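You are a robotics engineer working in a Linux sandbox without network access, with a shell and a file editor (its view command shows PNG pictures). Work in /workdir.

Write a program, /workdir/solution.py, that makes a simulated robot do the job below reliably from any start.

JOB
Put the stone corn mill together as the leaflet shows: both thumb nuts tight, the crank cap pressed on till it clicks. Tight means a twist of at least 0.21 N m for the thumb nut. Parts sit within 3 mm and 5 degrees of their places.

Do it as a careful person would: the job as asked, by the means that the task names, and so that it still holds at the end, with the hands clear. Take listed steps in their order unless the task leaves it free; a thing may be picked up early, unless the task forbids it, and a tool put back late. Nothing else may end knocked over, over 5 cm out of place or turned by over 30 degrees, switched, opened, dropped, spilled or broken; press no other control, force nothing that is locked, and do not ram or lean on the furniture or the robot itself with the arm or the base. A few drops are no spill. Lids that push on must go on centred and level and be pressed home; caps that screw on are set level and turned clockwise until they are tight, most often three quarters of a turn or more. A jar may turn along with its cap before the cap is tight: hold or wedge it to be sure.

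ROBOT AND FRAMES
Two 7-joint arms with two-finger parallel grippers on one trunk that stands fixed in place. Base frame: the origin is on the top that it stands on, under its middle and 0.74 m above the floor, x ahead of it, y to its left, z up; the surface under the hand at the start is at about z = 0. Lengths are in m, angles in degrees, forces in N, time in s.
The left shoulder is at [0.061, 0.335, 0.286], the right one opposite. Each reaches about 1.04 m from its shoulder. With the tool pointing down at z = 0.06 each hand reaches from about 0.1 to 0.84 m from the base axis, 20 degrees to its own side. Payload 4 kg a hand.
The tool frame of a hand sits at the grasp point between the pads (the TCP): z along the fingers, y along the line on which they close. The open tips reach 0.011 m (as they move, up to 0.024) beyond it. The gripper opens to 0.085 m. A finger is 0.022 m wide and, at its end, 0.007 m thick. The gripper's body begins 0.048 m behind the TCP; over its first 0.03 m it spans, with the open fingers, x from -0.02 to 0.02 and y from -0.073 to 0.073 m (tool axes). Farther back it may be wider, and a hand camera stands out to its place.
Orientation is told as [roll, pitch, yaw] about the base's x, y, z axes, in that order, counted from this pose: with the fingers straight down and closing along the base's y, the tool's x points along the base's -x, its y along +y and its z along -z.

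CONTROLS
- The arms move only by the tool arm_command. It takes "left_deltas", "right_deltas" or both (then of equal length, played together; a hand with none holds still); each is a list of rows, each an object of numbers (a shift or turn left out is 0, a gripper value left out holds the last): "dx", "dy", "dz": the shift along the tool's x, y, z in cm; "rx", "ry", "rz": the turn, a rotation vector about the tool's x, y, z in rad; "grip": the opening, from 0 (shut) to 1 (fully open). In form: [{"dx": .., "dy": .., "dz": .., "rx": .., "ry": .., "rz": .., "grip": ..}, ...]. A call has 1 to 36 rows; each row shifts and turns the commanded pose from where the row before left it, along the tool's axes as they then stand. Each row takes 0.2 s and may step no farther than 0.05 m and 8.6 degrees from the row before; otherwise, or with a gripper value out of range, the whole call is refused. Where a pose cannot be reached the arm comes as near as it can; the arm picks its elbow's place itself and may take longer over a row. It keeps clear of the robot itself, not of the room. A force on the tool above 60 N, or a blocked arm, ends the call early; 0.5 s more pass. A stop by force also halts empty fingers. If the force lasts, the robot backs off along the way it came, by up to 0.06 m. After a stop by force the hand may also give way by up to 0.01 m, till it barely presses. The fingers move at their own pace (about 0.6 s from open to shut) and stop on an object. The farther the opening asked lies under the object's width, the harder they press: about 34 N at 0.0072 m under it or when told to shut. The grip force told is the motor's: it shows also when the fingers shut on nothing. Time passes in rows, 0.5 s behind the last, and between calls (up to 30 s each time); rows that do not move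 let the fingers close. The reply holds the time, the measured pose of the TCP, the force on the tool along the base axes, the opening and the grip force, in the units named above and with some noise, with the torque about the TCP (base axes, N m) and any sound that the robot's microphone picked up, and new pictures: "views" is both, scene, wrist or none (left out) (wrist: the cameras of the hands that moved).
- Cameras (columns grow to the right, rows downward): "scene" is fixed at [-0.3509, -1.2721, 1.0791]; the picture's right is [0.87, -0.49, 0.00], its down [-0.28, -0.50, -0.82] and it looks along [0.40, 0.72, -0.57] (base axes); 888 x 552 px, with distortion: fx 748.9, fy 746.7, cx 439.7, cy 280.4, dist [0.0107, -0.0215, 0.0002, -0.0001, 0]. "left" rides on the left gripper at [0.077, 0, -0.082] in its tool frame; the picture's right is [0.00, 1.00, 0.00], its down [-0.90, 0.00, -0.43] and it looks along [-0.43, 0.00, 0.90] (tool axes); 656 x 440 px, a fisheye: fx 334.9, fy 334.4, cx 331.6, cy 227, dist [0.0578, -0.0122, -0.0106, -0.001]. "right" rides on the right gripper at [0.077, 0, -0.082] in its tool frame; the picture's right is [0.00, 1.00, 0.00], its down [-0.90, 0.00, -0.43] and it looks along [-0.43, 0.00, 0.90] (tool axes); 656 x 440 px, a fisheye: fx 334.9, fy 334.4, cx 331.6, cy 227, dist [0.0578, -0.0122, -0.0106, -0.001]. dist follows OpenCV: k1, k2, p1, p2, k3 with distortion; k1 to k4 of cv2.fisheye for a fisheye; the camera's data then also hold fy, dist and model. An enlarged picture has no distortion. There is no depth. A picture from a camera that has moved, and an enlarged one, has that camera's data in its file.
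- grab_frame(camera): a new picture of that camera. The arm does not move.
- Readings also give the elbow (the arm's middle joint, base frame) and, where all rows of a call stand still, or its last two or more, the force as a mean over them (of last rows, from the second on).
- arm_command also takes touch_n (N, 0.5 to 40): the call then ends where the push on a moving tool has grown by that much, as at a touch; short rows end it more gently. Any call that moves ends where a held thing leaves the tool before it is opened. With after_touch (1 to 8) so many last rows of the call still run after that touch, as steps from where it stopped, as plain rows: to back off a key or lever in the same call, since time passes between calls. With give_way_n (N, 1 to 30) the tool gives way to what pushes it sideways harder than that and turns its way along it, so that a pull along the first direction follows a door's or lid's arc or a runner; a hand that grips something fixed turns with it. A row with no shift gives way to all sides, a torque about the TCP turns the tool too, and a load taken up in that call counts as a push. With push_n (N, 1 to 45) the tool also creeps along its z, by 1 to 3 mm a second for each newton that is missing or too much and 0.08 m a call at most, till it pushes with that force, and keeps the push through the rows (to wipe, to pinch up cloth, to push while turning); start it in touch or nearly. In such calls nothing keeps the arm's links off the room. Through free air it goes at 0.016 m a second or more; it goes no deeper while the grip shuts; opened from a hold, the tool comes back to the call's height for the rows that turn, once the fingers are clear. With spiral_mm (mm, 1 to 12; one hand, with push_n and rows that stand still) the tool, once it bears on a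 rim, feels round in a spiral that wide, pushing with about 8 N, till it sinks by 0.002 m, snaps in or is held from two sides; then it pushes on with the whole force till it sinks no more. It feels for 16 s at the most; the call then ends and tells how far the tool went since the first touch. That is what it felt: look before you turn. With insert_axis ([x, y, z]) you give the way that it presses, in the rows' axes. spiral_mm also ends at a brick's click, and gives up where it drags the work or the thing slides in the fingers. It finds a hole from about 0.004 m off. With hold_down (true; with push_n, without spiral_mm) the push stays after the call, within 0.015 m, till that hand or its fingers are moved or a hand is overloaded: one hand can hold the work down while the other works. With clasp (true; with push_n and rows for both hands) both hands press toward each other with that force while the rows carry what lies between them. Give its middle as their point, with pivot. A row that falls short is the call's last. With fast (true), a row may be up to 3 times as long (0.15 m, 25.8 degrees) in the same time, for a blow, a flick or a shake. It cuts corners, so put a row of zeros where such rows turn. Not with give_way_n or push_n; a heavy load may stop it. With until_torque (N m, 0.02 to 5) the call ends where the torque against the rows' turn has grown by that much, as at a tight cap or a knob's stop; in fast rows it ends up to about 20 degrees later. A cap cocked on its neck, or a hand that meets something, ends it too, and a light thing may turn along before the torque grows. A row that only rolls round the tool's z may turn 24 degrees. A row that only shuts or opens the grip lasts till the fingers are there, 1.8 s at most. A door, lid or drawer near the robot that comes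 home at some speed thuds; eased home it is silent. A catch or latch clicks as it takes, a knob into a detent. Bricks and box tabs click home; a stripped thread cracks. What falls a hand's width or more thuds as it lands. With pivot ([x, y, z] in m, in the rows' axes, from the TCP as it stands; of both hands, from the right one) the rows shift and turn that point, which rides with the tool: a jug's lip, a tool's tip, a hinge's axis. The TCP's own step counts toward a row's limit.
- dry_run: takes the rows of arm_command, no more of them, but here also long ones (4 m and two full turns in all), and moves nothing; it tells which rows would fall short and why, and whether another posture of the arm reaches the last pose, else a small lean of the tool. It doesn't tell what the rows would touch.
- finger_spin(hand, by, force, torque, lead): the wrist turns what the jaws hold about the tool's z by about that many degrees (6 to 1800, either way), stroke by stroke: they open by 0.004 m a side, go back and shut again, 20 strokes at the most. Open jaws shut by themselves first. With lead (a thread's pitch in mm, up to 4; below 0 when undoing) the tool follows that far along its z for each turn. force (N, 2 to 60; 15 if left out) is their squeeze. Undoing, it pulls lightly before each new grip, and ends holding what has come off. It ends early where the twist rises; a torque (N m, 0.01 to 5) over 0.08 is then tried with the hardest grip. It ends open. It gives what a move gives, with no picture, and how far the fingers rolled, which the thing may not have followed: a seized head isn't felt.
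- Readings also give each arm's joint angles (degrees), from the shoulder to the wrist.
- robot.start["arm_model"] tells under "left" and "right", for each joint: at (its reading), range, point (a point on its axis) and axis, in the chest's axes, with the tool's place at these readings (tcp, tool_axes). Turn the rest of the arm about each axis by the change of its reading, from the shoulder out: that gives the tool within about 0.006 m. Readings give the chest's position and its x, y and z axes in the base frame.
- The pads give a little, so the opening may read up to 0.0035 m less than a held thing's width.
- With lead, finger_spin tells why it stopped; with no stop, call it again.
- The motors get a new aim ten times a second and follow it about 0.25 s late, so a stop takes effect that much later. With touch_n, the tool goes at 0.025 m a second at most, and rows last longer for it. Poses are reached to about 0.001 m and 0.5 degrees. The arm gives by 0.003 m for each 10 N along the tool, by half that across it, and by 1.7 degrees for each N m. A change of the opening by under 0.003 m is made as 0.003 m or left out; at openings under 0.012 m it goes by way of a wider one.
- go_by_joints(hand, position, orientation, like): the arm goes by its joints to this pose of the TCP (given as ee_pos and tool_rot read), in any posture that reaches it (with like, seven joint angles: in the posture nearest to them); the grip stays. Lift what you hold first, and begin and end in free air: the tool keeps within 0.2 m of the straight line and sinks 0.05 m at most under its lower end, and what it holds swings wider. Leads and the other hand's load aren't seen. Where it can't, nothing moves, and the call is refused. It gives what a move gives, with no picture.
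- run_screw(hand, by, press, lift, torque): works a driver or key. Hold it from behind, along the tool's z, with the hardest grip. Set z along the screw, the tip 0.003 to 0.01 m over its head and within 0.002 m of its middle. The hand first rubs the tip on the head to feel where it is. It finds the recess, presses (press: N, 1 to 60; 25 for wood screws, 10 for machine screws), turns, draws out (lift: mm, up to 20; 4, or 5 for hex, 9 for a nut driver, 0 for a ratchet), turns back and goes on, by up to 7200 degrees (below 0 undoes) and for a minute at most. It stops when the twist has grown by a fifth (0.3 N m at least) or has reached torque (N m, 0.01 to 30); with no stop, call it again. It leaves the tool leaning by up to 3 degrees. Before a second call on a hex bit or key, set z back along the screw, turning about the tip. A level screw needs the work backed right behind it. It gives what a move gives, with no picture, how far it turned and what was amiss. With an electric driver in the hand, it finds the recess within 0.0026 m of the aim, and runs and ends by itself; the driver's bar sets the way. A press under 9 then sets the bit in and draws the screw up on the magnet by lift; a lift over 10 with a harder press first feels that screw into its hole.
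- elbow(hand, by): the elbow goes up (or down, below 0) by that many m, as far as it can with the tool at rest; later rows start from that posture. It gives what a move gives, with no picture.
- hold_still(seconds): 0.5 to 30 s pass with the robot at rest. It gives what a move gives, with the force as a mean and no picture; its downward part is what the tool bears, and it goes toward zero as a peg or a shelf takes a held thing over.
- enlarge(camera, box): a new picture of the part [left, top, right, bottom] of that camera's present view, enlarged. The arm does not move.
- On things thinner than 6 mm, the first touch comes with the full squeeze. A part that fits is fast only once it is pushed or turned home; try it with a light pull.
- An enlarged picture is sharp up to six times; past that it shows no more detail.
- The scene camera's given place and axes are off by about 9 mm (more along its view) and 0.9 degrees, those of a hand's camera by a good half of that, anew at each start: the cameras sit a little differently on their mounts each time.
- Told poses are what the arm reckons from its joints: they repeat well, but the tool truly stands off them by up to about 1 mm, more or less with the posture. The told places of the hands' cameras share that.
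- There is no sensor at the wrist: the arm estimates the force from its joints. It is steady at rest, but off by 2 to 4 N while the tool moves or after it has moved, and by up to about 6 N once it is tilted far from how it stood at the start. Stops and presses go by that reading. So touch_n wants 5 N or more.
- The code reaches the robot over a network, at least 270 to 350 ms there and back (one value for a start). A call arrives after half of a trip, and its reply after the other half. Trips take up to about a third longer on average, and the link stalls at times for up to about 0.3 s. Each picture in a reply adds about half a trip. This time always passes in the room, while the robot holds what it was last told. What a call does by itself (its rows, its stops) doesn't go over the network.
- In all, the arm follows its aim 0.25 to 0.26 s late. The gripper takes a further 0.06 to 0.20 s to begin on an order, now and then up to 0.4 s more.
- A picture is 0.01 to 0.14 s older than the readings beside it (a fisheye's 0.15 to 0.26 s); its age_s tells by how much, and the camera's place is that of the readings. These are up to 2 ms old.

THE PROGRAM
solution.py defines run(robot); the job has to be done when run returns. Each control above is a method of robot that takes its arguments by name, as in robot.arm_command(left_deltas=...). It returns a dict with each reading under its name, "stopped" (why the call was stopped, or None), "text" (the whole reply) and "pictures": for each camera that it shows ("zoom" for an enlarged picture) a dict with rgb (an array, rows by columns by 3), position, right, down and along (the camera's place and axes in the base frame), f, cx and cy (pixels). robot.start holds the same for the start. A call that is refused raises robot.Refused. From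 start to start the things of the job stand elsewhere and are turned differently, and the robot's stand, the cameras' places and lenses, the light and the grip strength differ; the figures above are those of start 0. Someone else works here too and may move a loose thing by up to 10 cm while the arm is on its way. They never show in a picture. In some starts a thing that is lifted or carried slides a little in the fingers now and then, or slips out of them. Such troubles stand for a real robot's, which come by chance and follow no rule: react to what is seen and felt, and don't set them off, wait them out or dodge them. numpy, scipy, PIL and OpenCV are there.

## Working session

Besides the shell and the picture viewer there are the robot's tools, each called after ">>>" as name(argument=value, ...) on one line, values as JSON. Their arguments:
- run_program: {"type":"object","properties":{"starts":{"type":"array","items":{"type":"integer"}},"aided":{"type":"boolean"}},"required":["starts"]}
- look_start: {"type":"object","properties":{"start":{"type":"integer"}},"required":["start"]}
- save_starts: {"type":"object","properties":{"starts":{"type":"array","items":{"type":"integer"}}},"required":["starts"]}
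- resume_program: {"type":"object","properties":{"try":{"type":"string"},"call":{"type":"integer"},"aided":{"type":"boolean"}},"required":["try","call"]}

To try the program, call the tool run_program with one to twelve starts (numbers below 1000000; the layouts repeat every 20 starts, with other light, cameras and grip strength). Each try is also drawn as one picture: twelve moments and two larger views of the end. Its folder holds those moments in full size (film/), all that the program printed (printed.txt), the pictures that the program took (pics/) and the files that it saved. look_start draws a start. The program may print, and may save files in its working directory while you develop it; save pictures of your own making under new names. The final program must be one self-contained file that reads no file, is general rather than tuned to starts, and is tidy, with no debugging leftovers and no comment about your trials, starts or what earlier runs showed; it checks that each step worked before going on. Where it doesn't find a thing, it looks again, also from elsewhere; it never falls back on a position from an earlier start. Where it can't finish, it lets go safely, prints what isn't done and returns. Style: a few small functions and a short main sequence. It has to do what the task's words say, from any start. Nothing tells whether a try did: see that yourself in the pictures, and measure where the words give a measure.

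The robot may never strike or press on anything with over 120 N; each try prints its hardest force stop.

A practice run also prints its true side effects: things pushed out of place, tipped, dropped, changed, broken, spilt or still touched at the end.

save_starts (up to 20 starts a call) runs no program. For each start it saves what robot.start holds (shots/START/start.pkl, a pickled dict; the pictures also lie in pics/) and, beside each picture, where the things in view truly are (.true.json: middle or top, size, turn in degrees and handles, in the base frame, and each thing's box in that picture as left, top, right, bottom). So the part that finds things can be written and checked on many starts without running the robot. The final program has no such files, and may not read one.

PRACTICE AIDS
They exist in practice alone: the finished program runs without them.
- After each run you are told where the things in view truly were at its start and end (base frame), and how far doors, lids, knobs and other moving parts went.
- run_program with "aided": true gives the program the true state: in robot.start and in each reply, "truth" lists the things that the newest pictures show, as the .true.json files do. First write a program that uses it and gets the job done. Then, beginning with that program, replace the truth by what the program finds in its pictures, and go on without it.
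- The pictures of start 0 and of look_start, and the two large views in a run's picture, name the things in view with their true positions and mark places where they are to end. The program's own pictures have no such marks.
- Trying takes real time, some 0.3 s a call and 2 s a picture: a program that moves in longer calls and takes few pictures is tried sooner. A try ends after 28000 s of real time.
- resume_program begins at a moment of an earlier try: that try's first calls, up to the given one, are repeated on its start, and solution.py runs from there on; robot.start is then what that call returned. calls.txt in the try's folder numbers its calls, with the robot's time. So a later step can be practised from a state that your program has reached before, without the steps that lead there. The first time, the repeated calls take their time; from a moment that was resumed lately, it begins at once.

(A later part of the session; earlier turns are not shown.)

View /workdir/v/scenes0.png

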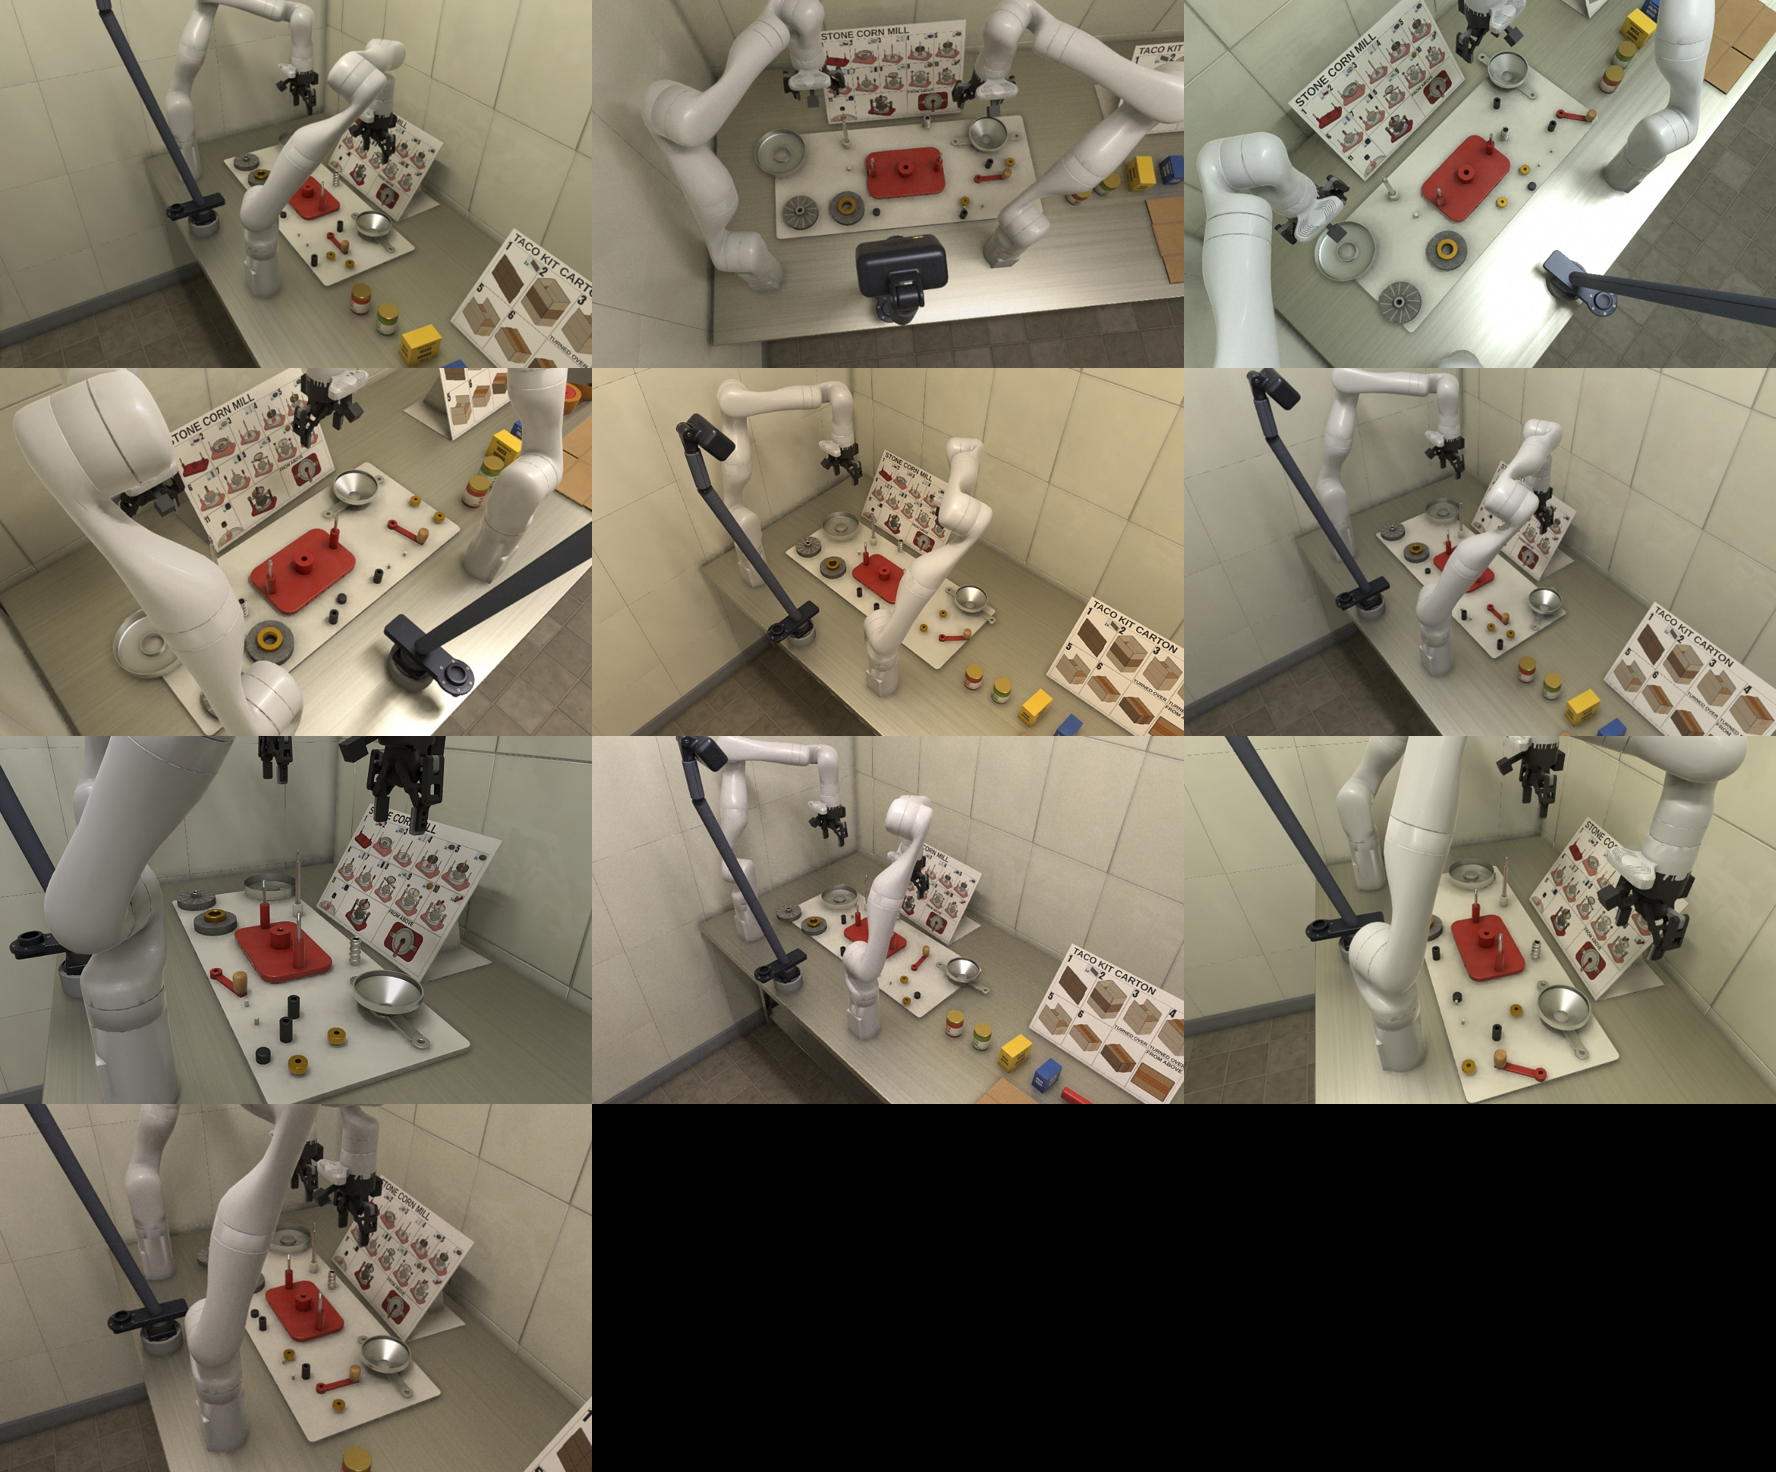

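View /workdir/v/scenes1.png

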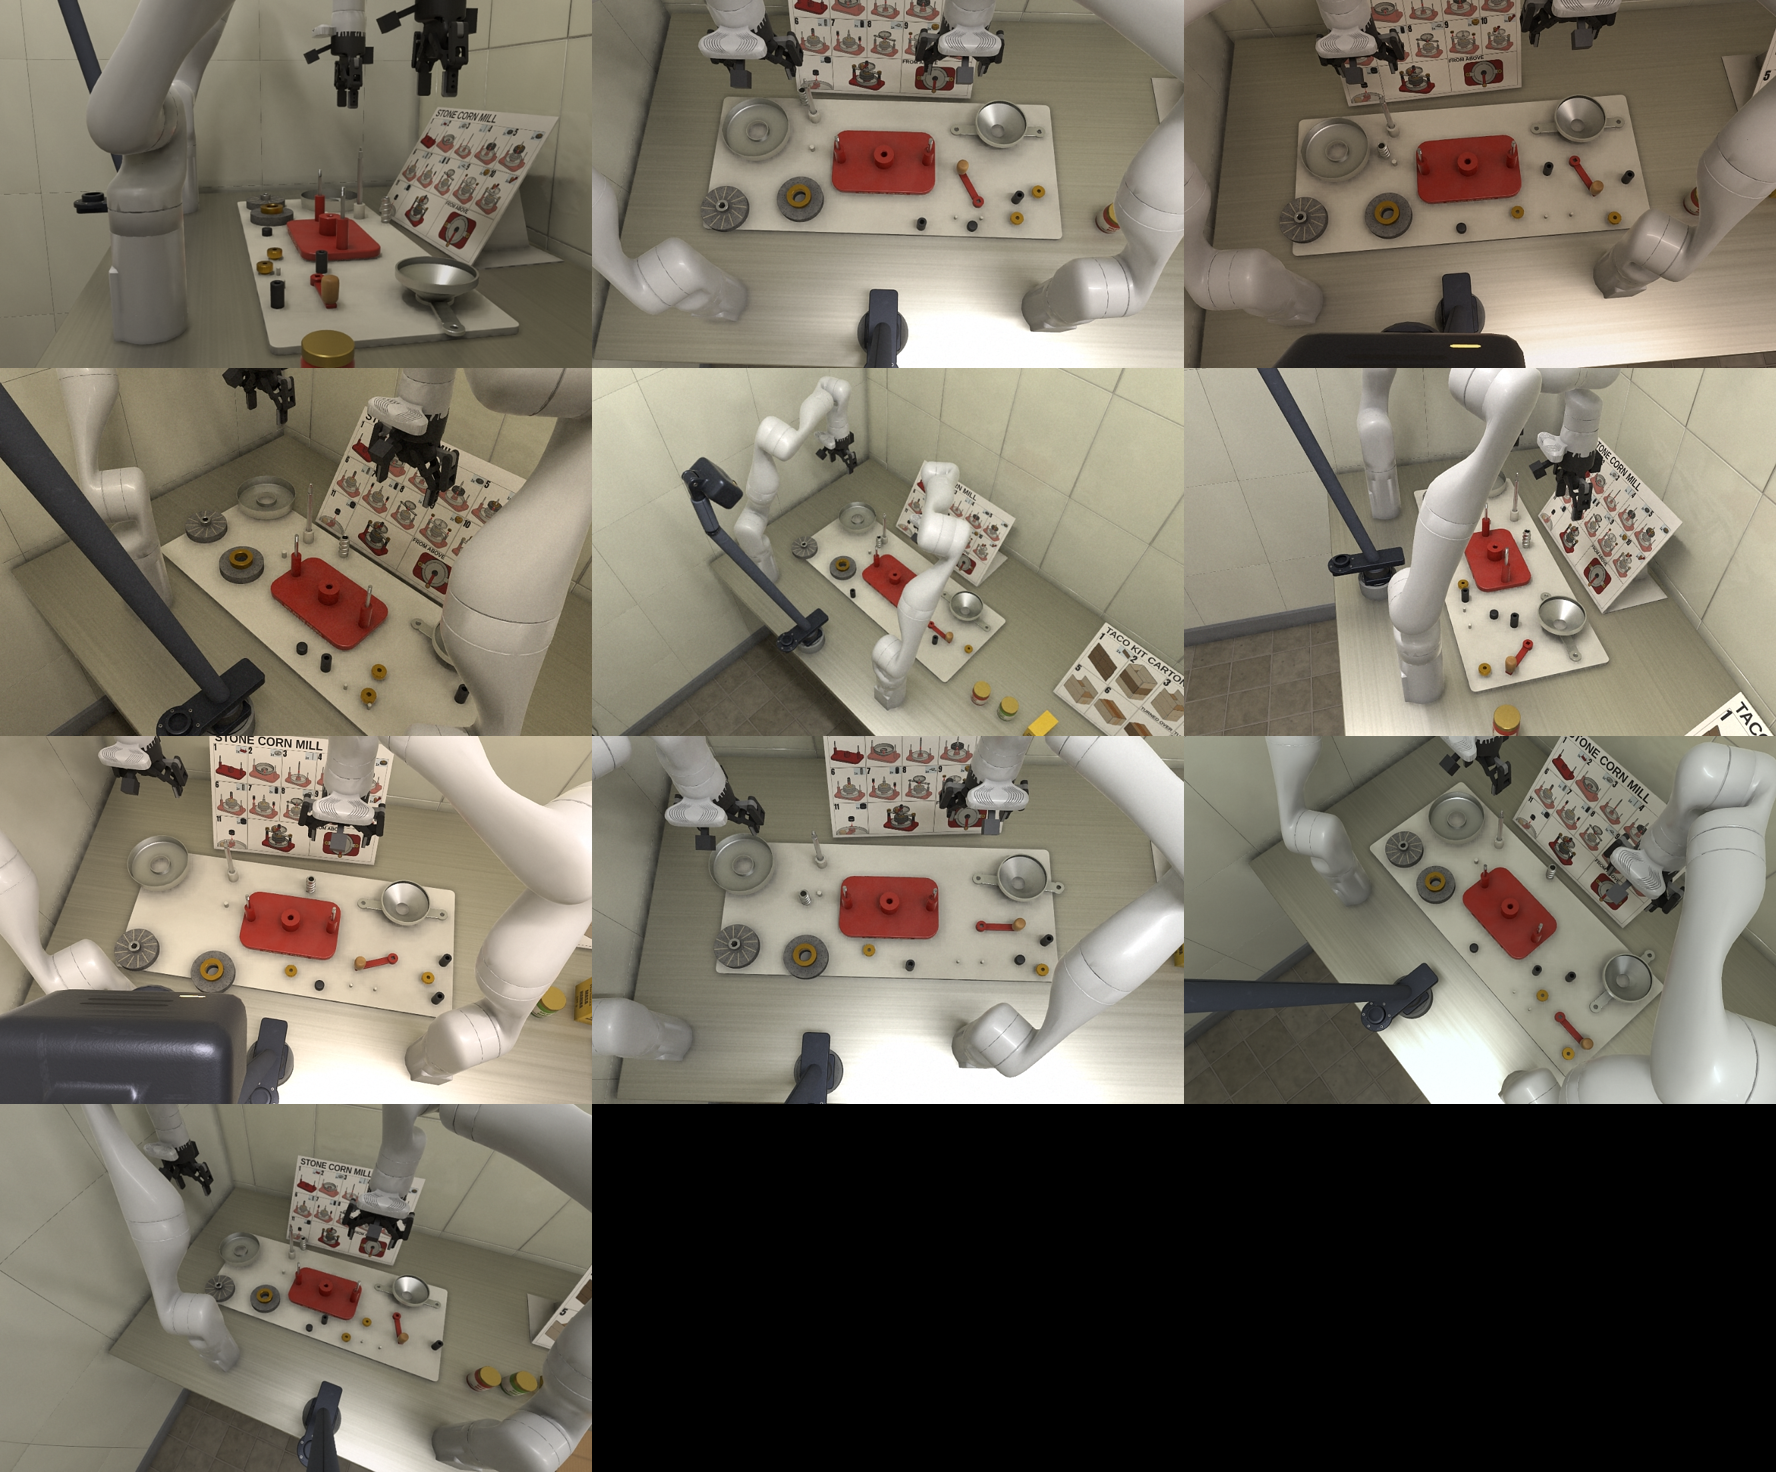

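```bash
cd /workdir; cat > base.py <<'EOF'
import numpy as np, cv2, pickle
from scipy.spatial.transform import Rotation as Rot
from PIL import Image
R0 = np.diag([-1.0, 1.0, -1.0])
def rot(roll=0, pitch=0, yaw=0):
    return Rot.from_euler('xyz', [roll, pitch, yaw], degrees=True).as_matrix() @ R0
class Bot:
    def __init__(s, robot):
        s.r = robot; s.last = robot.start; s.shots = {}
        s.cmd = {h: (np.array(robot.start[h+'_ee_pos']), rot(*robot.start[h+'_tool_rot'])) for h in ('left','right')}
    def pose(s, h):
        return np.array(s.last[h+'_ee_pos']), rot(*s.last[h+'_tool_rot'])
    def rows(s, h, p, R, step=0.04, astep=8, grip=None):
        p0, Ra = s.pose(h)
        p = np.array(p, float)
        rv = Rot.from_matrix(Ra.T @ R).as_rotvec()
        n = max(1, int(np.ceil(max(np.linalg.norm(p-p0)/step, np.degrees(np.linalg.norm(rv))/astep))))
        out = []; Rc = Ra
        for i in range(n):
            d = Rc.T @ (p-p0)/n*100
            out.append(dict(dx=d[0], dy=d[1], dz=d[2], rx=rv[0]/n, ry=rv[1]/n, rz=rv[2]/n))
            Rc = Rc @ Rot.from_rotvec(rv/n).as_matrix()
        if grip is not None: out[0]['grip'] = grip
        return out
    def call(s, h, rows, **kw):
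        s.last = s.r.arm_command(**{h+'_deltas': rows}, **kw)
        return s.last
    def move(s, h, p, R, step=0.04, grip=None, **kw):
        rows = s.rows(h, p, R, step, grip=grip)
        while rows:
            r = s.call(h, rows[:36], **kw); rows = rows[36:]
        print('move', h, np.round(p,4), '->', r[h+'_ee_pos'], r[h+'_tool_rot'], r[h+'_ft_force'], r['stopped'], r['clock'])
        return r
    def save(s, name, pic):
        s.shots[name] = pic
        Image.fromarray(pic['rgb']).save(name+'.png')
        pickle.dump(pic, open(name+'.pkl','wb'))
    def grab(s, cam, name):
        r = s.r.grab_frame(camera=cam); s.save(name, r['pictures'][cam]); return r
    def zoom(s, cam, box, name):
        r = s.r.enlarge(camera=cam, box=[int(b) for b in box]); s.save(name, r['pictures']['zoom']); return r
EOF
cat > ex1.py <<'EOF'
def run(robot):
    b = Bot(robot)
    # leaflet at (0.613,-0.081)
    b.move('left', [0.40, 0.35, 0.35], rot())
    r = b.move('right', [0.42, -0.081, 0.28], rot(0,-30,0))
    print(r['text'])
    r = b.grab('right', 'leaf')
    print(r['text'])
    for i in range(2):
        for j in range(3):
            r = b.zoom('right', [100+j*150, 60+i*130, 100+j*150+180, 60+i*130+150], f'z{i}{j}')
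    print(r['text']); print({k:v for k,v in r['pictures']['zoom'].items() if k!='rgb'}, r['pictures']['zoom']['rgb'].shape)
    b.move('right', [0.40, -0.45, 0.35], rot())
    b.grab('scene','sc')
    b.zoom('scene',[340,20,570,195],'sleaf')
    for i in range(3):
        for j in range(2):
            b.zoom('scene',[345+j*105,45+i*45,345+j*105+115,45+i*45+55],f's{i}{j}')
EOF
cat base.py ex1.py > solution.py
```

```text
(no output)
```

>>> run_program(starts=[1], aided=true)

```text
start 1: the program ran to its end; ended at 18 s after 18 calls; force stops 0; side effects: none; picture: runs/002_start1/film.png
truly, at the start (base frame, m): masa pan middle [0.42, 0.276, 0.027], turned -126.0 degrees; mill spindle middle [0.432, 0.075, 0.097], turned -90.0 degrees; lower millstone middle [0.227, 0.225, 0.029], turned -90.0 degrees; upper millstone middle [0.227, 0.09, 0.03], turned -90.0 degrees; feed worm middle [0.475, -0.173, 0.041], turned 57.0 degrees; spacer sleeve middle [0.323, -0.343, 0.03], turned -155.0 degrees; spacer sleeve middle [0.173, -0.242, 0.03], turned -36.0 degrees; mill hopper middle [0.412, -0.352, 0.035], turned -90.0 degrees; mill crank middle [0.282, -0.347, 0.034], turned -90.0 degrees; thumb nut middle [0.214, -0.254, 0.021], turned -92.0 degrees; thumb nut middle [0.324, -0.409, 0.021], turned -74.0 degrees; crank cap middle [0.208, 0.007, 0.02], turned -153.0 degrees; mill foot middle [0.322, -0.09, 0.078], turned -90.0 degrees; mill leaflet middle [0.613, -0.081, 0.133], turned -90.0 degrees; white parts board middle [0.322, -0.09, 0.024], turned -90.0 degrees
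truly, at the end (base frame, m): masa pan middle [0.42, 0.276, 0.027], turned -126.0 degrees; mill spindle middle [0.432, 0.075, 0.097], turned -90.0 degrees; lower millstone middle [0.227, 0.225, 0.029], turned -90.0 degrees; upper millstone middle [0.227, 0.09, 0.03], turned -90.0 degrees; feed worm middle [0.475, -0.173, 0.041], turned 57.0 degrees; spacer sleeve middle [0.323, -0.343, 0.03], turned -155.0 degrees; spacer sleeve middle [0.173, -0.242, 0.03], turned -36.0 degrees; mill hopper middle [0.412, -0.352, 0.035], turned -90.0 degrees; mill crank middle [0.282, -0.347, 0.034], turned -90.0 degrees; thumb nut middle [0.214, -0.254, 0.021], turned -92.0 degrees; thumb nut middle [0.324, -0.409, 0.021], turned -74.0 degrees; crank cap middle [0.208, 0.007, 0.02], turned -153.0 degrees; red salsa jar middle [0.202, -0.585, 0.036], turned -100.0 degrees; green salsa jar middle [0.222, -0.675, 0.036], turned -98.0 degrees
move left [0.4  0.35 0.35] -> [0.3995, 0.35, 0.3499] [-0.1, 0.0, -0.1] [-0.3, 0.5, -0.6] None 2.3
move right [ 0.42  -0.081  0.28 ] -> [0.4189, -0.0807, 0.2804] [0.1, -29.8, 0.0] [-1.1, 1.3, 1.2] None 4.4
clock: 4.4
left_ee_pos: [0.3995, 0.3501, 0.3498]
left_tool_rot: [0.0, 0.0, -0.1]
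left_ft_force: [-0.4, 0.7, -0.8]
left_moment: [0.05, -0.19, 0.0]
left_width: 0.0852
left_grip_force: 0.2
left_joint angles: [-52.7, 8.9, -56.8, 93.2, 7.5, 82.0, 175.3]
left_elbow: [0.0901, 0.3831, 0.702]
right_ee_pos: [0.4189, -0.0807, 0.2804]
right_tool_rot: [0.1, -29.8, 0.0]
right_ft_force: [-1.1, 1.3, 1.2]
right_moment: [-0.11, 0.1, -0.1]
right_width: 0.0852
right_grip_force: 0.1
right_joint angles: [164.3, -18.0, 101.1, 114.5, 53.7, 58.1, 91.2]
right_elbow: [0.1828, -0.351, 0.688]
right joints allow a turn about the tool's z of: [270.0, -100.0]
chest position: [-0.0, -0.0, 0.2859]
chest axes: [[1.0, 0.0, 0.0], [0.0, 1.0, 0.0], [0.0, 0.0, 1.0]]
taken
2.74 times; it has an f, cx and cy of its own
{'position': array([ 0.3122, -0.0815,  0.3128]), 'right': array([-0.0016,  1.    ,  0.0042]), 'down': array([ 0.5686, -0.0025,  0.8226]), 'along': array([ 0.8226,  0.0036, -0.5686]), 'f': 917.1, 'cx': -190.3, 'cy': 195.7, 'age_s': 0.204} (656, 656, 3)
move right [ 0.4  -0.45  0.35] -> [0.4003, -0.4501, 0.3501] [0.3, -0.3, -0.2] [-1.0, 0.9, 0.2] None 12.3
```

```bash
cd /workdir; ls runs/002_start1 runs/002_start1/pics | head -70; cat runs/002_start1/calls.txt | head
```

```text
runs/002_start1:
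calls.txt
film
film.png
leaf.pkl
leaf.png
pics
printed.txt
s00.pkl
s00.png
s01.pkl
s01.png
s10.pkl
s10.png
s11.pkl
s11.png
s20.pkl
s20.png
s21.pkl
s21.png
sc.pkl
sc.png
sleaf.pkl
sleaf.png
solution.py
z00.pkl
z00.png
z01.pkl
z01.png
z02.pkl
z02.png
z10.pkl
z10.png
z11.pkl
z11.png
z12.pkl
z12.png

runs/002_start1/pics:
000_left.json
000_left.png
000_right.json
000_right.png
000_scene.json
000_scene.png
003_right.json
003_right.png
004_zoom.json
004_zoom.png
006_zoom.json
006_zoom.png
007_zoom.json
007_zoom.png
008_zoom.json
008_zoom.png
009_zoom.json
009_zoom.png
010_zoom.json
010_zoom.png
013_scene.json
013_scene.png
014_zoom.json
014_zoom.png
015_zoom.json
015_zoom.png
016_zoom.json
016_zoom.png
017_zoom.json
017_zoom.png
018_zoom.json
1 2.3 s arm_command
2 4.4 s arm_command
3 4.7 s grab_frame
4 5.3 s enlarge
5 6.0 s enlarge
6 6.8 s enlarge
7 7.5 s enlarge
8 8.3 s enlarge
9 8.9 s enlarge
10 12.3 s arm_command
```

View /workdir/runs/002_start1/sleaf.png

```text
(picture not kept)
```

View /workdir/runs/002_start1/leaf.png

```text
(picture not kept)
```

```bash
cd /workdir/runs/002_start1; python3 -c "
from PIL import Image
ims=[[Image.open(f's{i}{j}.png') for j in range(2)] for i in range(3)]
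w,h=ims[0][0].size; print(w,h)
W=Image.new('RGB',(2*w,3*h))
for i in range(3):
  for j in range(2): W.paste(ims[i][j],(j*w,i*h))
W.save('../../v/a.png')
"
```

```text
888 549
```

View /workdir/v/a.png

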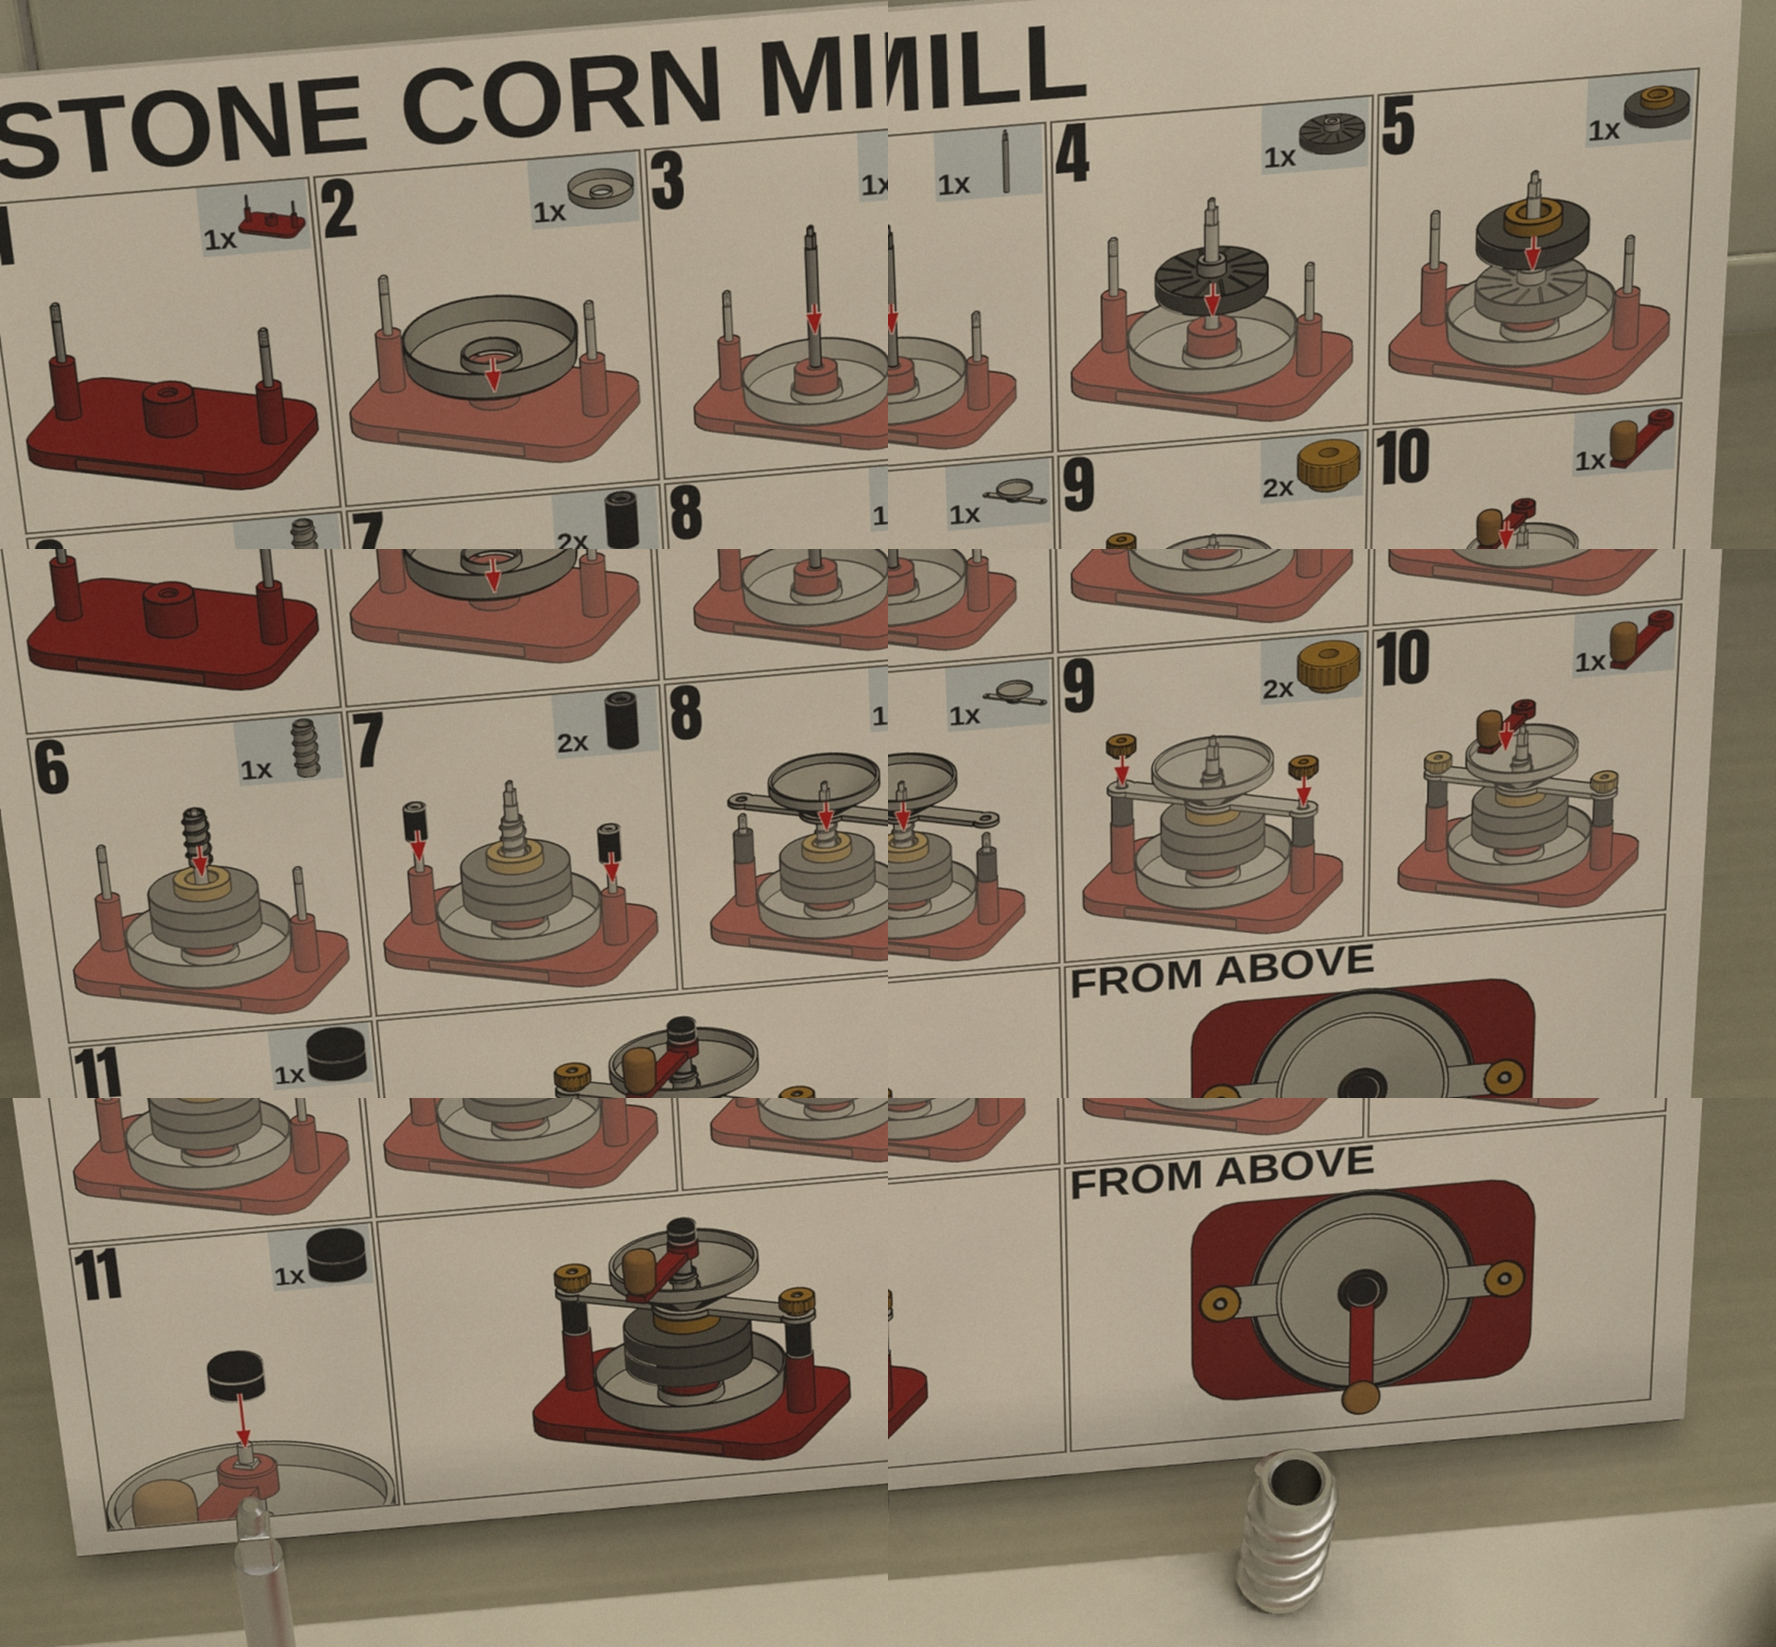

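```bash
cd /workdir; cat >> base.py <<'EOF'
def project(pic, P):
    P = np.atleast_2d(np.array(P, float)) - pic['position']
    X = np.stack([P @ pic['right'], P @ pic['down'], P @ pic['along']], -1)
    if pic.get('model') == 'fisheye':
        r = np.hypot(X[:,0], X[:,1]); th = np.arctan2(r, X[:,2]); k = pic['dist']
        td = th*(1+k[0]*th**2+k[1]*th**4+k[2]*th**6+k[3]*th**8)
        s = td/np.maximum(r,1e-12)
        return np.stack([pic['f']*X[:,0]*s+pic['cx'], pic['fy']*X[:,1]*s+pic['cy']], -1)
    return np.stack([pic['f']*X[:,0]/X[:,2]+pic['cx'], pic.get('fy',pic['f'])*X[:,1]/X[:,2]+pic['cy']], -1)
CAM_P = np.array([0.077,0,-0.082]); CAM_R = np.array([[0,1,0],[-0.903,0,-0.4295],[-0.4295,0,0.903]]).T
def campic(b, h):
    p, R = b.pose(h); pic = dict(b.r.start['pictures'][h]); C = R @ CAM_R
    pic.update(position=p+R@CAM_P, right=C[:,0], down=C[:,1], along=C[:,2]); return pic
def zoom_at(b, h, P, rad, name):
    pic = campic(b, h); uv = project(pic, P)[0]; d = np.linalg.norm(np.array(P)-pic['position'])
    w = max(20, rad/d*335)
    return b.zoom(h, [max(0,uv[0]-w), max(0,uv[1]-w), min(656,uv[0]+w), min(440,uv[1]+w)], name)
def aim(P, R, dist, up=0.25):
    "TCP place so that the camera sees P at that distance, up (rad) above the picture's middle"
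    C = R @ CAM_R; v = C[:,2]*np.cos(up) - C[:,1]*np.sin(up)
    return np.array(P) - v*dist - R @ CAM_P
EOF
cat > ex2.py <<'EOF'
def run(robot):
    b = Bot(robot)
    print(robot.start['truth'][0])
    T = {}
    for t in robot.start['truth']: T.setdefault(t['name'], []).append(t)
    def c(n, i=0): return np.array(T[n][i]['centre'])
    def view(h, P, R, dist, rad, name, up=0.25):
        p = aim(P, R, dist, up)
        q,_ = b.pose(h)
        b.move(h, [p[0],p[1],max(p[2],0.27)], R)
        b.move(h, p, R); zoom_at(b, h, P, rad, name)
        b.move(h, [p[0],p[1],max(p[2],0.27)], R)
    b.move('right', [0.35,-0.45,0.3], rot())
    L='left'; Rr='right'
    view(L, c('masa pan'), rot(0,0,0), 0.22, 0.09, 'pan_t')
    view(L, c('lower millstone'), rot(0,0,0), 0.18, 0.06, 'low_t')
    view(L, c('upper millstone'), rot(0,0,0), 0.18, 0.06, 'upp_t')
    view(L, c('mill foot')+[0,0,-0.04], rot(0,0,0), 0.28, 0.14, 'foot_t')
    view(L, c('mill foot')+[0,0,-0.025], rot(0,0,0), 0.22, 0.03, 'boss_t')
    view(L, c('mill spindle')+[0,0,0.07], rot(0,-30,0), 0.16, 0.025, 'spin_s',0)
    view(L, c('mill spindle'), rot(0,-30,0), 0.22, 0.11, 'spin_s2',0.1)
    view(L, c('masa pan'), rot(0,-30,0), 0.22, 0.09, 'pan_s',0.1)
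    view(L, c('lower millstone'), rot(0,-25,-60), 0.2, 0.06, 'low_s',0.1)
    view(L, c('upper millstone'), rot(0,-25,-60), 0.2, 0.06, 'upp_s',0.1)
    b.move('left', [0.35,0.35,0.3], rot())
    view(Rr, c('mill hopper'), rot(0,0,0), 0.22, 0.12, 'hop_t')
    view(Rr, c('mill crank'), rot(0,0,0), 0.16, 0.06, 'crank_t',0.35)
    view(Rr, c('mill crank')+[0,0.04,-0.01], rot(0,0,0), 0.16, 0.02, 'crank_t2',0.43)
    view(Rr, c('thumb nut',1), rot(0,0,0), 0.16, 0.02, 'nut_t',0.35)
    view(Rr, c('spacer sleeve'), rot(0,0,0), 0.16, 0.025, 'slv_t',0.35)
    view(Rr, c('crank cap'), rot(0,0,0), 0.16, 0.025, 'cap_t',0.2)
    view(Rr, c('feed worm'), rot(0,-10,0), 0.18, 0.04, 'worm_t',0.2)
    view(Rr, c('mill foot')+[0,-0.097,0.03], rot(0,-25,0), 0.2, 0.05, 'stud_s',0.0)
    view(Rr, c('mill hopper'), rot(0,-30,0), 0.24, 0.12, 'hop_s',0.1)
    view(Rr, c('mill crank'), rot(0,-15,0), 0.2, 0.06, 'crank_s',0.0)
EOF
cat base.py ex2.py > solution.py
```

```text
(no output)
```

>>> run_program(starts=[1], aided=true)

```text
start 1: the program ran to its end; ended at 125 s after 82 calls; force stops 0; side effects: none; picture: runs/003_start1/film.png
truly, at the start (base frame, m): masa pan middle [0.42, 0.276, 0.027], turned -126.0 degrees; mill spindle middle [0.432, 0.075, 0.097], turned -90.0 degrees; lower millstone middle [0.227, 0.225, 0.029], turned -90.0 degrees; upper millstone middle [0.227, 0.09, 0.03], turned -90.0 degrees; feed worm middle [0.475, -0.173, 0.041], turned 57.0 degrees; spacer sleeve middle [0.323, -0.343, 0.03], turned -155.0 degrees; spacer sleeve middle [0.173, -0.242, 0.03], turned -36.0 degrees; mill hopper middle [0.412, -0.352, 0.035], turned -90.0 degrees; mill crank middle [0.282, -0.347, 0.034], turned -90.0 degrees; thumb nut middle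 [0.214, -0.254, 0.021], turned -92.0 degrees; thumb nut middle [0.324, -0.409, 0.021], turned -74.0 degrees; crank cap middle [0.208, 0.007, 0.02], turned -153.0 degrees; mill foot middle [0.322, -0.09, 0.078], turned -90.0 degrees; mill leaflet middle [0.613, -0.081, 0.133], turned -90.0 degrees; white parts board middle [0.322, -0.09, 0.024], turned -90.0 degrees
truly, at the end (base frame, m): masa pan middle [0.42, 0.276, 0.027], turned -126.0 degrees; mill spindle middle [0.432, 0.075, 0.097], turned -90.0 degrees; lower millstone middle [0.227, 0.225, 0.029], turned -90.0 degrees; upper millstone middle [0.227, 0.09, 0.03], turned -90.0 degrees; feed worm middle [0.475, -0.173, 0.041], turned 57.0 degrees; spacer sleeve middle [0.323, -0.343, 0.03], turned -155.0 degrees; spacer sleeve middle [0.173, -0.242, 0.03], turned -36.0 degrees; mill hopper middle [0.412, -0.352, 0.035], turned -90.0 degrees; mill crank middle [0.282, -0.347, 0.034], turned -90.0 degrees; thumb nut middle [0.214, -0.254, 0.021], turned -92.0 degrees; thumb nut middle [0.324, -0.409, 0.021], turned -74.0 degrees; crank cap middle [0.208, 0.007, 0.02], turned -153.0 degrees; red salsa jar middle [0.202, -0.585, 0.036], turned -100.0 degrees; mill foot middle [0.322, -0.09, 0.078], turned -90.0 degrees; white parts board middle [0.322, -0.09, 0.024], turned -90.0 degrees; green salsa jar middle [0.222, -0.675, 0.036], turned -98.0 degrees
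] -> [0.356, -0.3065, 0.1017] [-0.1, -0.3, 0.0] [0.6, -0.3, -0.4] None 77.9
move right [ 0.3568 -0.307   0.27  ] -> [0.3575, -0.3073, 0.2704] [0.3, -0.1, 0.2] [-1.2, 0.2, 0.4] None 80.5
move right [ 0.386 -0.409  0.27 ] -> [0.3865, -0.4083, 0.2696] [-0.1, 0.1, -0.3] [0.4, 1.6, 0.6] None 82.7
move right [ 0.386  -0.409   0.0983] -> [0.3843, -0.4086, 0.0985] [-0.2, 0.2, 0.2] [-0.4, 0.2, 1.1] None 84.6
move right [ 0.386 -0.409  0.27 ] -> [0.3864, -0.4092, 0.2705] [0.0, -0.2, -0.1] [0.7, 1.3, -0.7] None 87.2
move right [ 0.385 -0.343  0.27 ] -> [0.3849, -0.3452, 0.2697] [0.2, 0.2, 0.2] [0.3, 0.9, 1.0] None 89.2
move right [ 0.385  -0.343   0.1073] -> [0.3851, -0.3427, 0.1071] [-0.1, 0.0, -0.3] [0.3, 0.5, 0.7] None 91.0
move right [ 0.385 -0.343  0.27 ] -> [0.3847, -0.3436, 0.2707] [0.1, 0.0, 0.1] [-0.6, 2.1, 0.7] None 93.5
move right [0.2464 0.007  0.27  ] -> [0.2463, 0.0077, 0.2685] [-0.3, 0.0, 0.1] [-0.1, 0.0, 0.6] None 97.6
move right [0.2464 0.007  0.0933] -> [0.247, 0.0086, 0.0943] [0.0, 0.1, 0.1] [-1.5, 0.2, 1.0] None 100.2
move right [0.2464 0.007  0.27  ] -> [0.2462, 0.0063, 0.2699] [0.4, -0.2, -0.5] [-0.5, 0.5, -0.2] None 102.9
move right [ 0.4919 -0.173   0.27  ] -> [0.4927, -0.1721, 0.2705] [-0.3, -9.8, 0.4] [-0.3, 0.4, 1.3] None 105.3
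move right [ 0.4919 -0.173   0.1381] -> [0.492, -0.1722, 0.1372] [0.1, -10.0, -0.2] [1.1, -0.9, -0.3] None 106.9
move right [ 0.4919 -0.173   0.27  ] -> [0.4913, -0.1735, 0.2706] [0.2, -10.2, 0.0] [1.9, 0.9, -0.1] None 109.4
move right [ 0.2723 -0.187   0.27  ] -> [0.2723, -0.1873, 0.27] [-0.1, -25.1, 0.3] [-1.0, 1.0, 1.0] None 111.5
move right [ 0.2723 -0.187   0.1936] -> [0.2718, -0.1869, 0.1934] [0.0, -24.9, -0.1] [-0.2, 1.9, 0.1] None 112.8
move right [ 0.2723 -0.187   0.27  ] -> [0.2725, -0.187, 0.2694] [0.3, -24.8, -0.1] [-0.7, -0.1, 0.4] None 114.8
move right [ 0.3366 -0.352   0.27  ] -> [0.336, -0.3525, 0.2708] [-0.1, -30.1, -0.1] [-0.3, -0.6, -1.2] None 116.8
move right [ 0.3366 -0.352   0.1577] -> [0.3373, -0.3515, 0.2327] [-0.4, -30.0, 0.2] [1.6, 0.5, 1.1] None 118.1
move right [ 0.3366 -0.352   0.27  ] -> [0.3364, -0.3525, 0.2707] [0.2, -30.2, -0.2] [-0.2, 0.8, 0.8] None 119.8
move right [ 0.2479 -0.347   0.27  ] -> [0.2483, -0.3476, 0.269] [-0.1, -14.7, 0.2] [-1.8, 0.8, 1.6] None 122.0
move right [ 0.2479 -0.347   0.1269] -> [0.2487, -0.347, 0.2221] [-0.1, -14.8, 0.1] [0.3, 1.6, 0.3] None 123.2
move right [ 0.2479 -0.347   0.27  ] -> [0.2471, -0.3473, 0.2703] [0.0, -15.2, 0.1] [0.1, 0.5, 0.6] None 125.2
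```

```bash
cd /workdir; cat > sheet.py <<'EOF'
import sys
from PIL import Image, ImageDraw
def sheet(files, out, cols=3, size=520):
    rows=(len(files)+cols-1)//cols
    ims=[Image.open(f).convert('RGB') for f in files]
    for im in ims: im.thumbnail((size,size))
    h=max(im.size[1] for im in ims)
    W=Image.new('RGB',(cols*size,rows*h))
    for i,(f,im) in enumerate(zip(files,ims)):
        ImageDraw.Draw(im).text((4,4),'/'.join(f.split('/')[-2:]),fill=(0,255,255))
        W.paste(im,((i%cols)*size,(i//cols)*h))
    W.save(out)
if __name__=='__main__':
    sheet(sys.argv[4:], sys.argv[1], int(sys.argv[2]), int(sys.argv[3]))
EOF
R=runs/003_start1; python3 sheet.py v/a.png 3 520 $R/{pan_t,low_t,upp_t,pan_s,low_s,upp_s,foot_t,boss_t,spin_s}.png; python3 sheet.py v/b.png 4 440 $R/{spin_s2,hop_t,hop_s,crank_t,crank_t2,crank_s,nut_t,slv_t,cap_t,worm_t,stud_s}.png; grep -v '^move' $R/printed.txt; awk '/^move/' $R/printed.txt | head -34
```

```text
{'name': 'masa pan', 'centre': [0.42, 0.276, 0.027], 'size': [0.152, 0.152, 0.03], 'yaw': -126.0, 'tilt': 0, 'foot_top_z': [0.012, 0.042]}
move right [ 0.35 -0.45  0.3 ] -> [0.3506, -0.4496, 0.3001] [0.0, 0.0, 0.0] [0.8, 1.6, 1.1] None 2.5
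move left [0.4546 0.276  0.27  ] -> [0.454, 0.2765, 0.2699] [-0.2, 0.0, -0.1] [0.4, 1.6, 0.0] None 4.1
move left [0.4546 0.276  0.1609] -> [0.4549, 0.2753, 0.1613] [0.0, 0.1, -0.1] [-0.9, 0.7, 0.4] None 5.5
move left [0.4546 0.276  0.27  ] -> [0.4547, 0.2765, 0.2699] [0.0, -0.1, -0.1] [2.1, 1.2, -0.2] None 7.7
move left [0.2693 0.225  0.27  ] -> [0.2687, 0.2237, 0.2702] [0.1, -0.1, 0.4] [1.7, 1.4, 0.2] None 9.7
move left [0.2693 0.225  0.1236] -> [0.2694, 0.2248, 0.1239] [0.1, 0.1, 0.1] [0.8, 0.3, 1.8] None 11.3
move left [0.2693 0.225  0.27  ] -> [0.2691, 0.2259, 0.2696] [0.1, -0.2, 0.1] [0.3, 1.2, -0.6] None 13.6
move left [0.2693 0.09   0.27  ] -> [0.2698, 0.0903, 0.2706] [-0.2, 0.0, -0.3] [0.6, 1.7, -0.3] None 16.0
move left [0.2693 0.09   0.1246] -> [0.2694, 0.0891, 0.1245] [0.0, 0.2, -0.2] [1.0, 2.5, -0.1] None 18.4
move left [0.2693 0.09   0.27  ] -> [0.2682, 0.0893, 0.2696] [0.1, 0.0, 0.2] [0.8, 0.5, -1.2] None 20.8
move left [ 0.345 -0.09   0.27 ] -> [0.3454, -0.0896, 0.27] [0.2, 0.0, 0.3] [0.4, 1.7, -1.0] None 22.8
move left [ 0.345  -0.09    0.2307] -> [0.3452, -0.0905, 0.2306] [-0.3, 0.0, -0.2] [0.6, 0.6, -0.1] None 24.1
move left [ 0.345 -0.09   0.27 ] -> [0.3438, -0.0891, 0.2702] [0.1, -0.1, -0.2] [1.0, 0.8, -0.4] None 26.6
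move left [ 0.3566 -0.09    0.27  ] -> [0.3567, -0.0908, 0.2692] [0.1, -0.1, 0.2] [1.0, 1.9, -0.7] None 27.8
move left [ 0.3566 -0.09    0.1869] -> [0.3563, -0.09, 0.1877] [-0.2, 0.0, -0.3] [0.6, 0.9, 0.3] None 29.2
move left [ 0.3566 -0.09    0.27  ] -> [0.3574, -0.0897, 0.27] [0.1, 0.2, 0.2] [0.6, 1.4, -1.4] None 31.3
move left [0.4079 0.075  0.27  ] -> [0.4073, 0.0749, 0.2696] [-0.1, -30.1, 0.3] [0.8, 1.0, -0.4] None 33.2
move left [0.4079 0.075  0.2252] -> [0.4083, 0.0751, 0.2262] [0.0, -30.1, -0.2] [1.4, 1.4, 0.6] None 35.1
move left [0.4079 0.075  0.27  ] -> [0.4088, 0.0751, 0.2689] [0.0, -30.0, -0.2] [1.0, -0.4, 0.1] None 37.8
move left [0.3719 0.075  0.27  ] -> [0.3716, 0.0752, 0.271] [0.0, -30.2, 0.3] [1.1, 0.6, 0.7] None 38.8
move left [0.3719 0.075  0.2067] -> [0.3714, 0.0743, 0.2067] [0.1, -29.6, -0.3] [1.7, 0.7, 0.3] None 40.1
move left [0.3719 0.075  0.27  ] -> [0.3716, 0.0752, 0.2703] [-0.2, -29.9, 0.0] [1.7, 0.5, -0.2] None 42.0
move left [0.3599 0.276  0.27  ] -> [0.3587, 0.2763, 0.2697] [-0.1, -30.0, 0.2] [0.7, 0.7, 0.1] None 44.0
move left [0.3599 0.276  0.1367] -> [0.3602, 0.2764, 0.2004] [0.2, -30.0, 0.3] [1.0, 0.5, 0.6] None 45.7
move left [0.3599 0.276  0.27  ] -> [0.3598, 0.2764, 0.2704] [0.2, -30.1, -0.3] [1.3, -0.1, 0.1] None 47.7
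move left [0.2089 0.2564 0.27  ] -> [0.312, 0.2603, 0.2687] [0.9, -28.3, -18.4] [1.3, 0.0, 1.3] stopped in row 4 (left hand): the arm was blocked (upper arm on something outside); the commanded pose is now the measured one 50.1
move left [0.2089 0.2564 0.1294] -> [0.309, 0.2629, 0.2628] [0.9, -28.2, -19.5] [0.2, 1.4, -0.2] stopped in row 2 (left hand): the arm was blocked (upper arm on something outside); the commanded pose is now the measured one 52.1
move left [0.2089 0.2564 0.27  ] -> [0.3047, 0.2596, 0.2591] [1.4, -27.1, -20.1] [1.3, 0.8, 0.5] stopped in row 2 (left hand): the arm was blocked (upper arm on something outside); the commanded pose is now the measured one 54.7
move left [0.2089 0.1214 0.27  ] -> [0.3011, 0.2557, 0.2585] [1.6, -26.8, -21.2] [1.9, 1.0, 0.3] stopped in row 2 (left hand): the arm was blocked (upper arm on something outside); the commanded pose is now the measured one 55.9
move left [0.2089 0.1214 0.1304] -> [0.3016, 0.2574, 0.2569] [1.5, -26.7, -20.8] [0.9, -0.4, 0.1] stopped in row 2 (left hand): the arm was blocked (upper arm on something outside); the commanded pose is now the measured one 57.8
move left [0.2089 0.1214 0.27  ] -> [0.2944, 0.2365, 0.2563] [1.6, -26.5, -23.4] [1.6, 0.9, 0.6] stopped in row 2 (left hand): the arm was blocked (upper arm on something outside); the commanded pose is now the measured one 60.4
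move left [0.35 0.35 0.3 ] -> [0.3497, 0.3495, 0.3004] [0.1, 0.0, 0.1] [0.5, 0.9, 0.4] None 62.5
move right [ 0.4466 -0.352   0.27  ] -> [0.4454, -0.3534, 0.2701] [0.0, -0.1, 0.0] [-0.5, -0.6, 0.1] None 64.9
move right [ 0.4466 -0.352   0.1689] -> [0.4469, -0.3519, 0.1691] [0.0, 0.0, 0.0] [0.2, 1.2, 0.8] None 67.1
```

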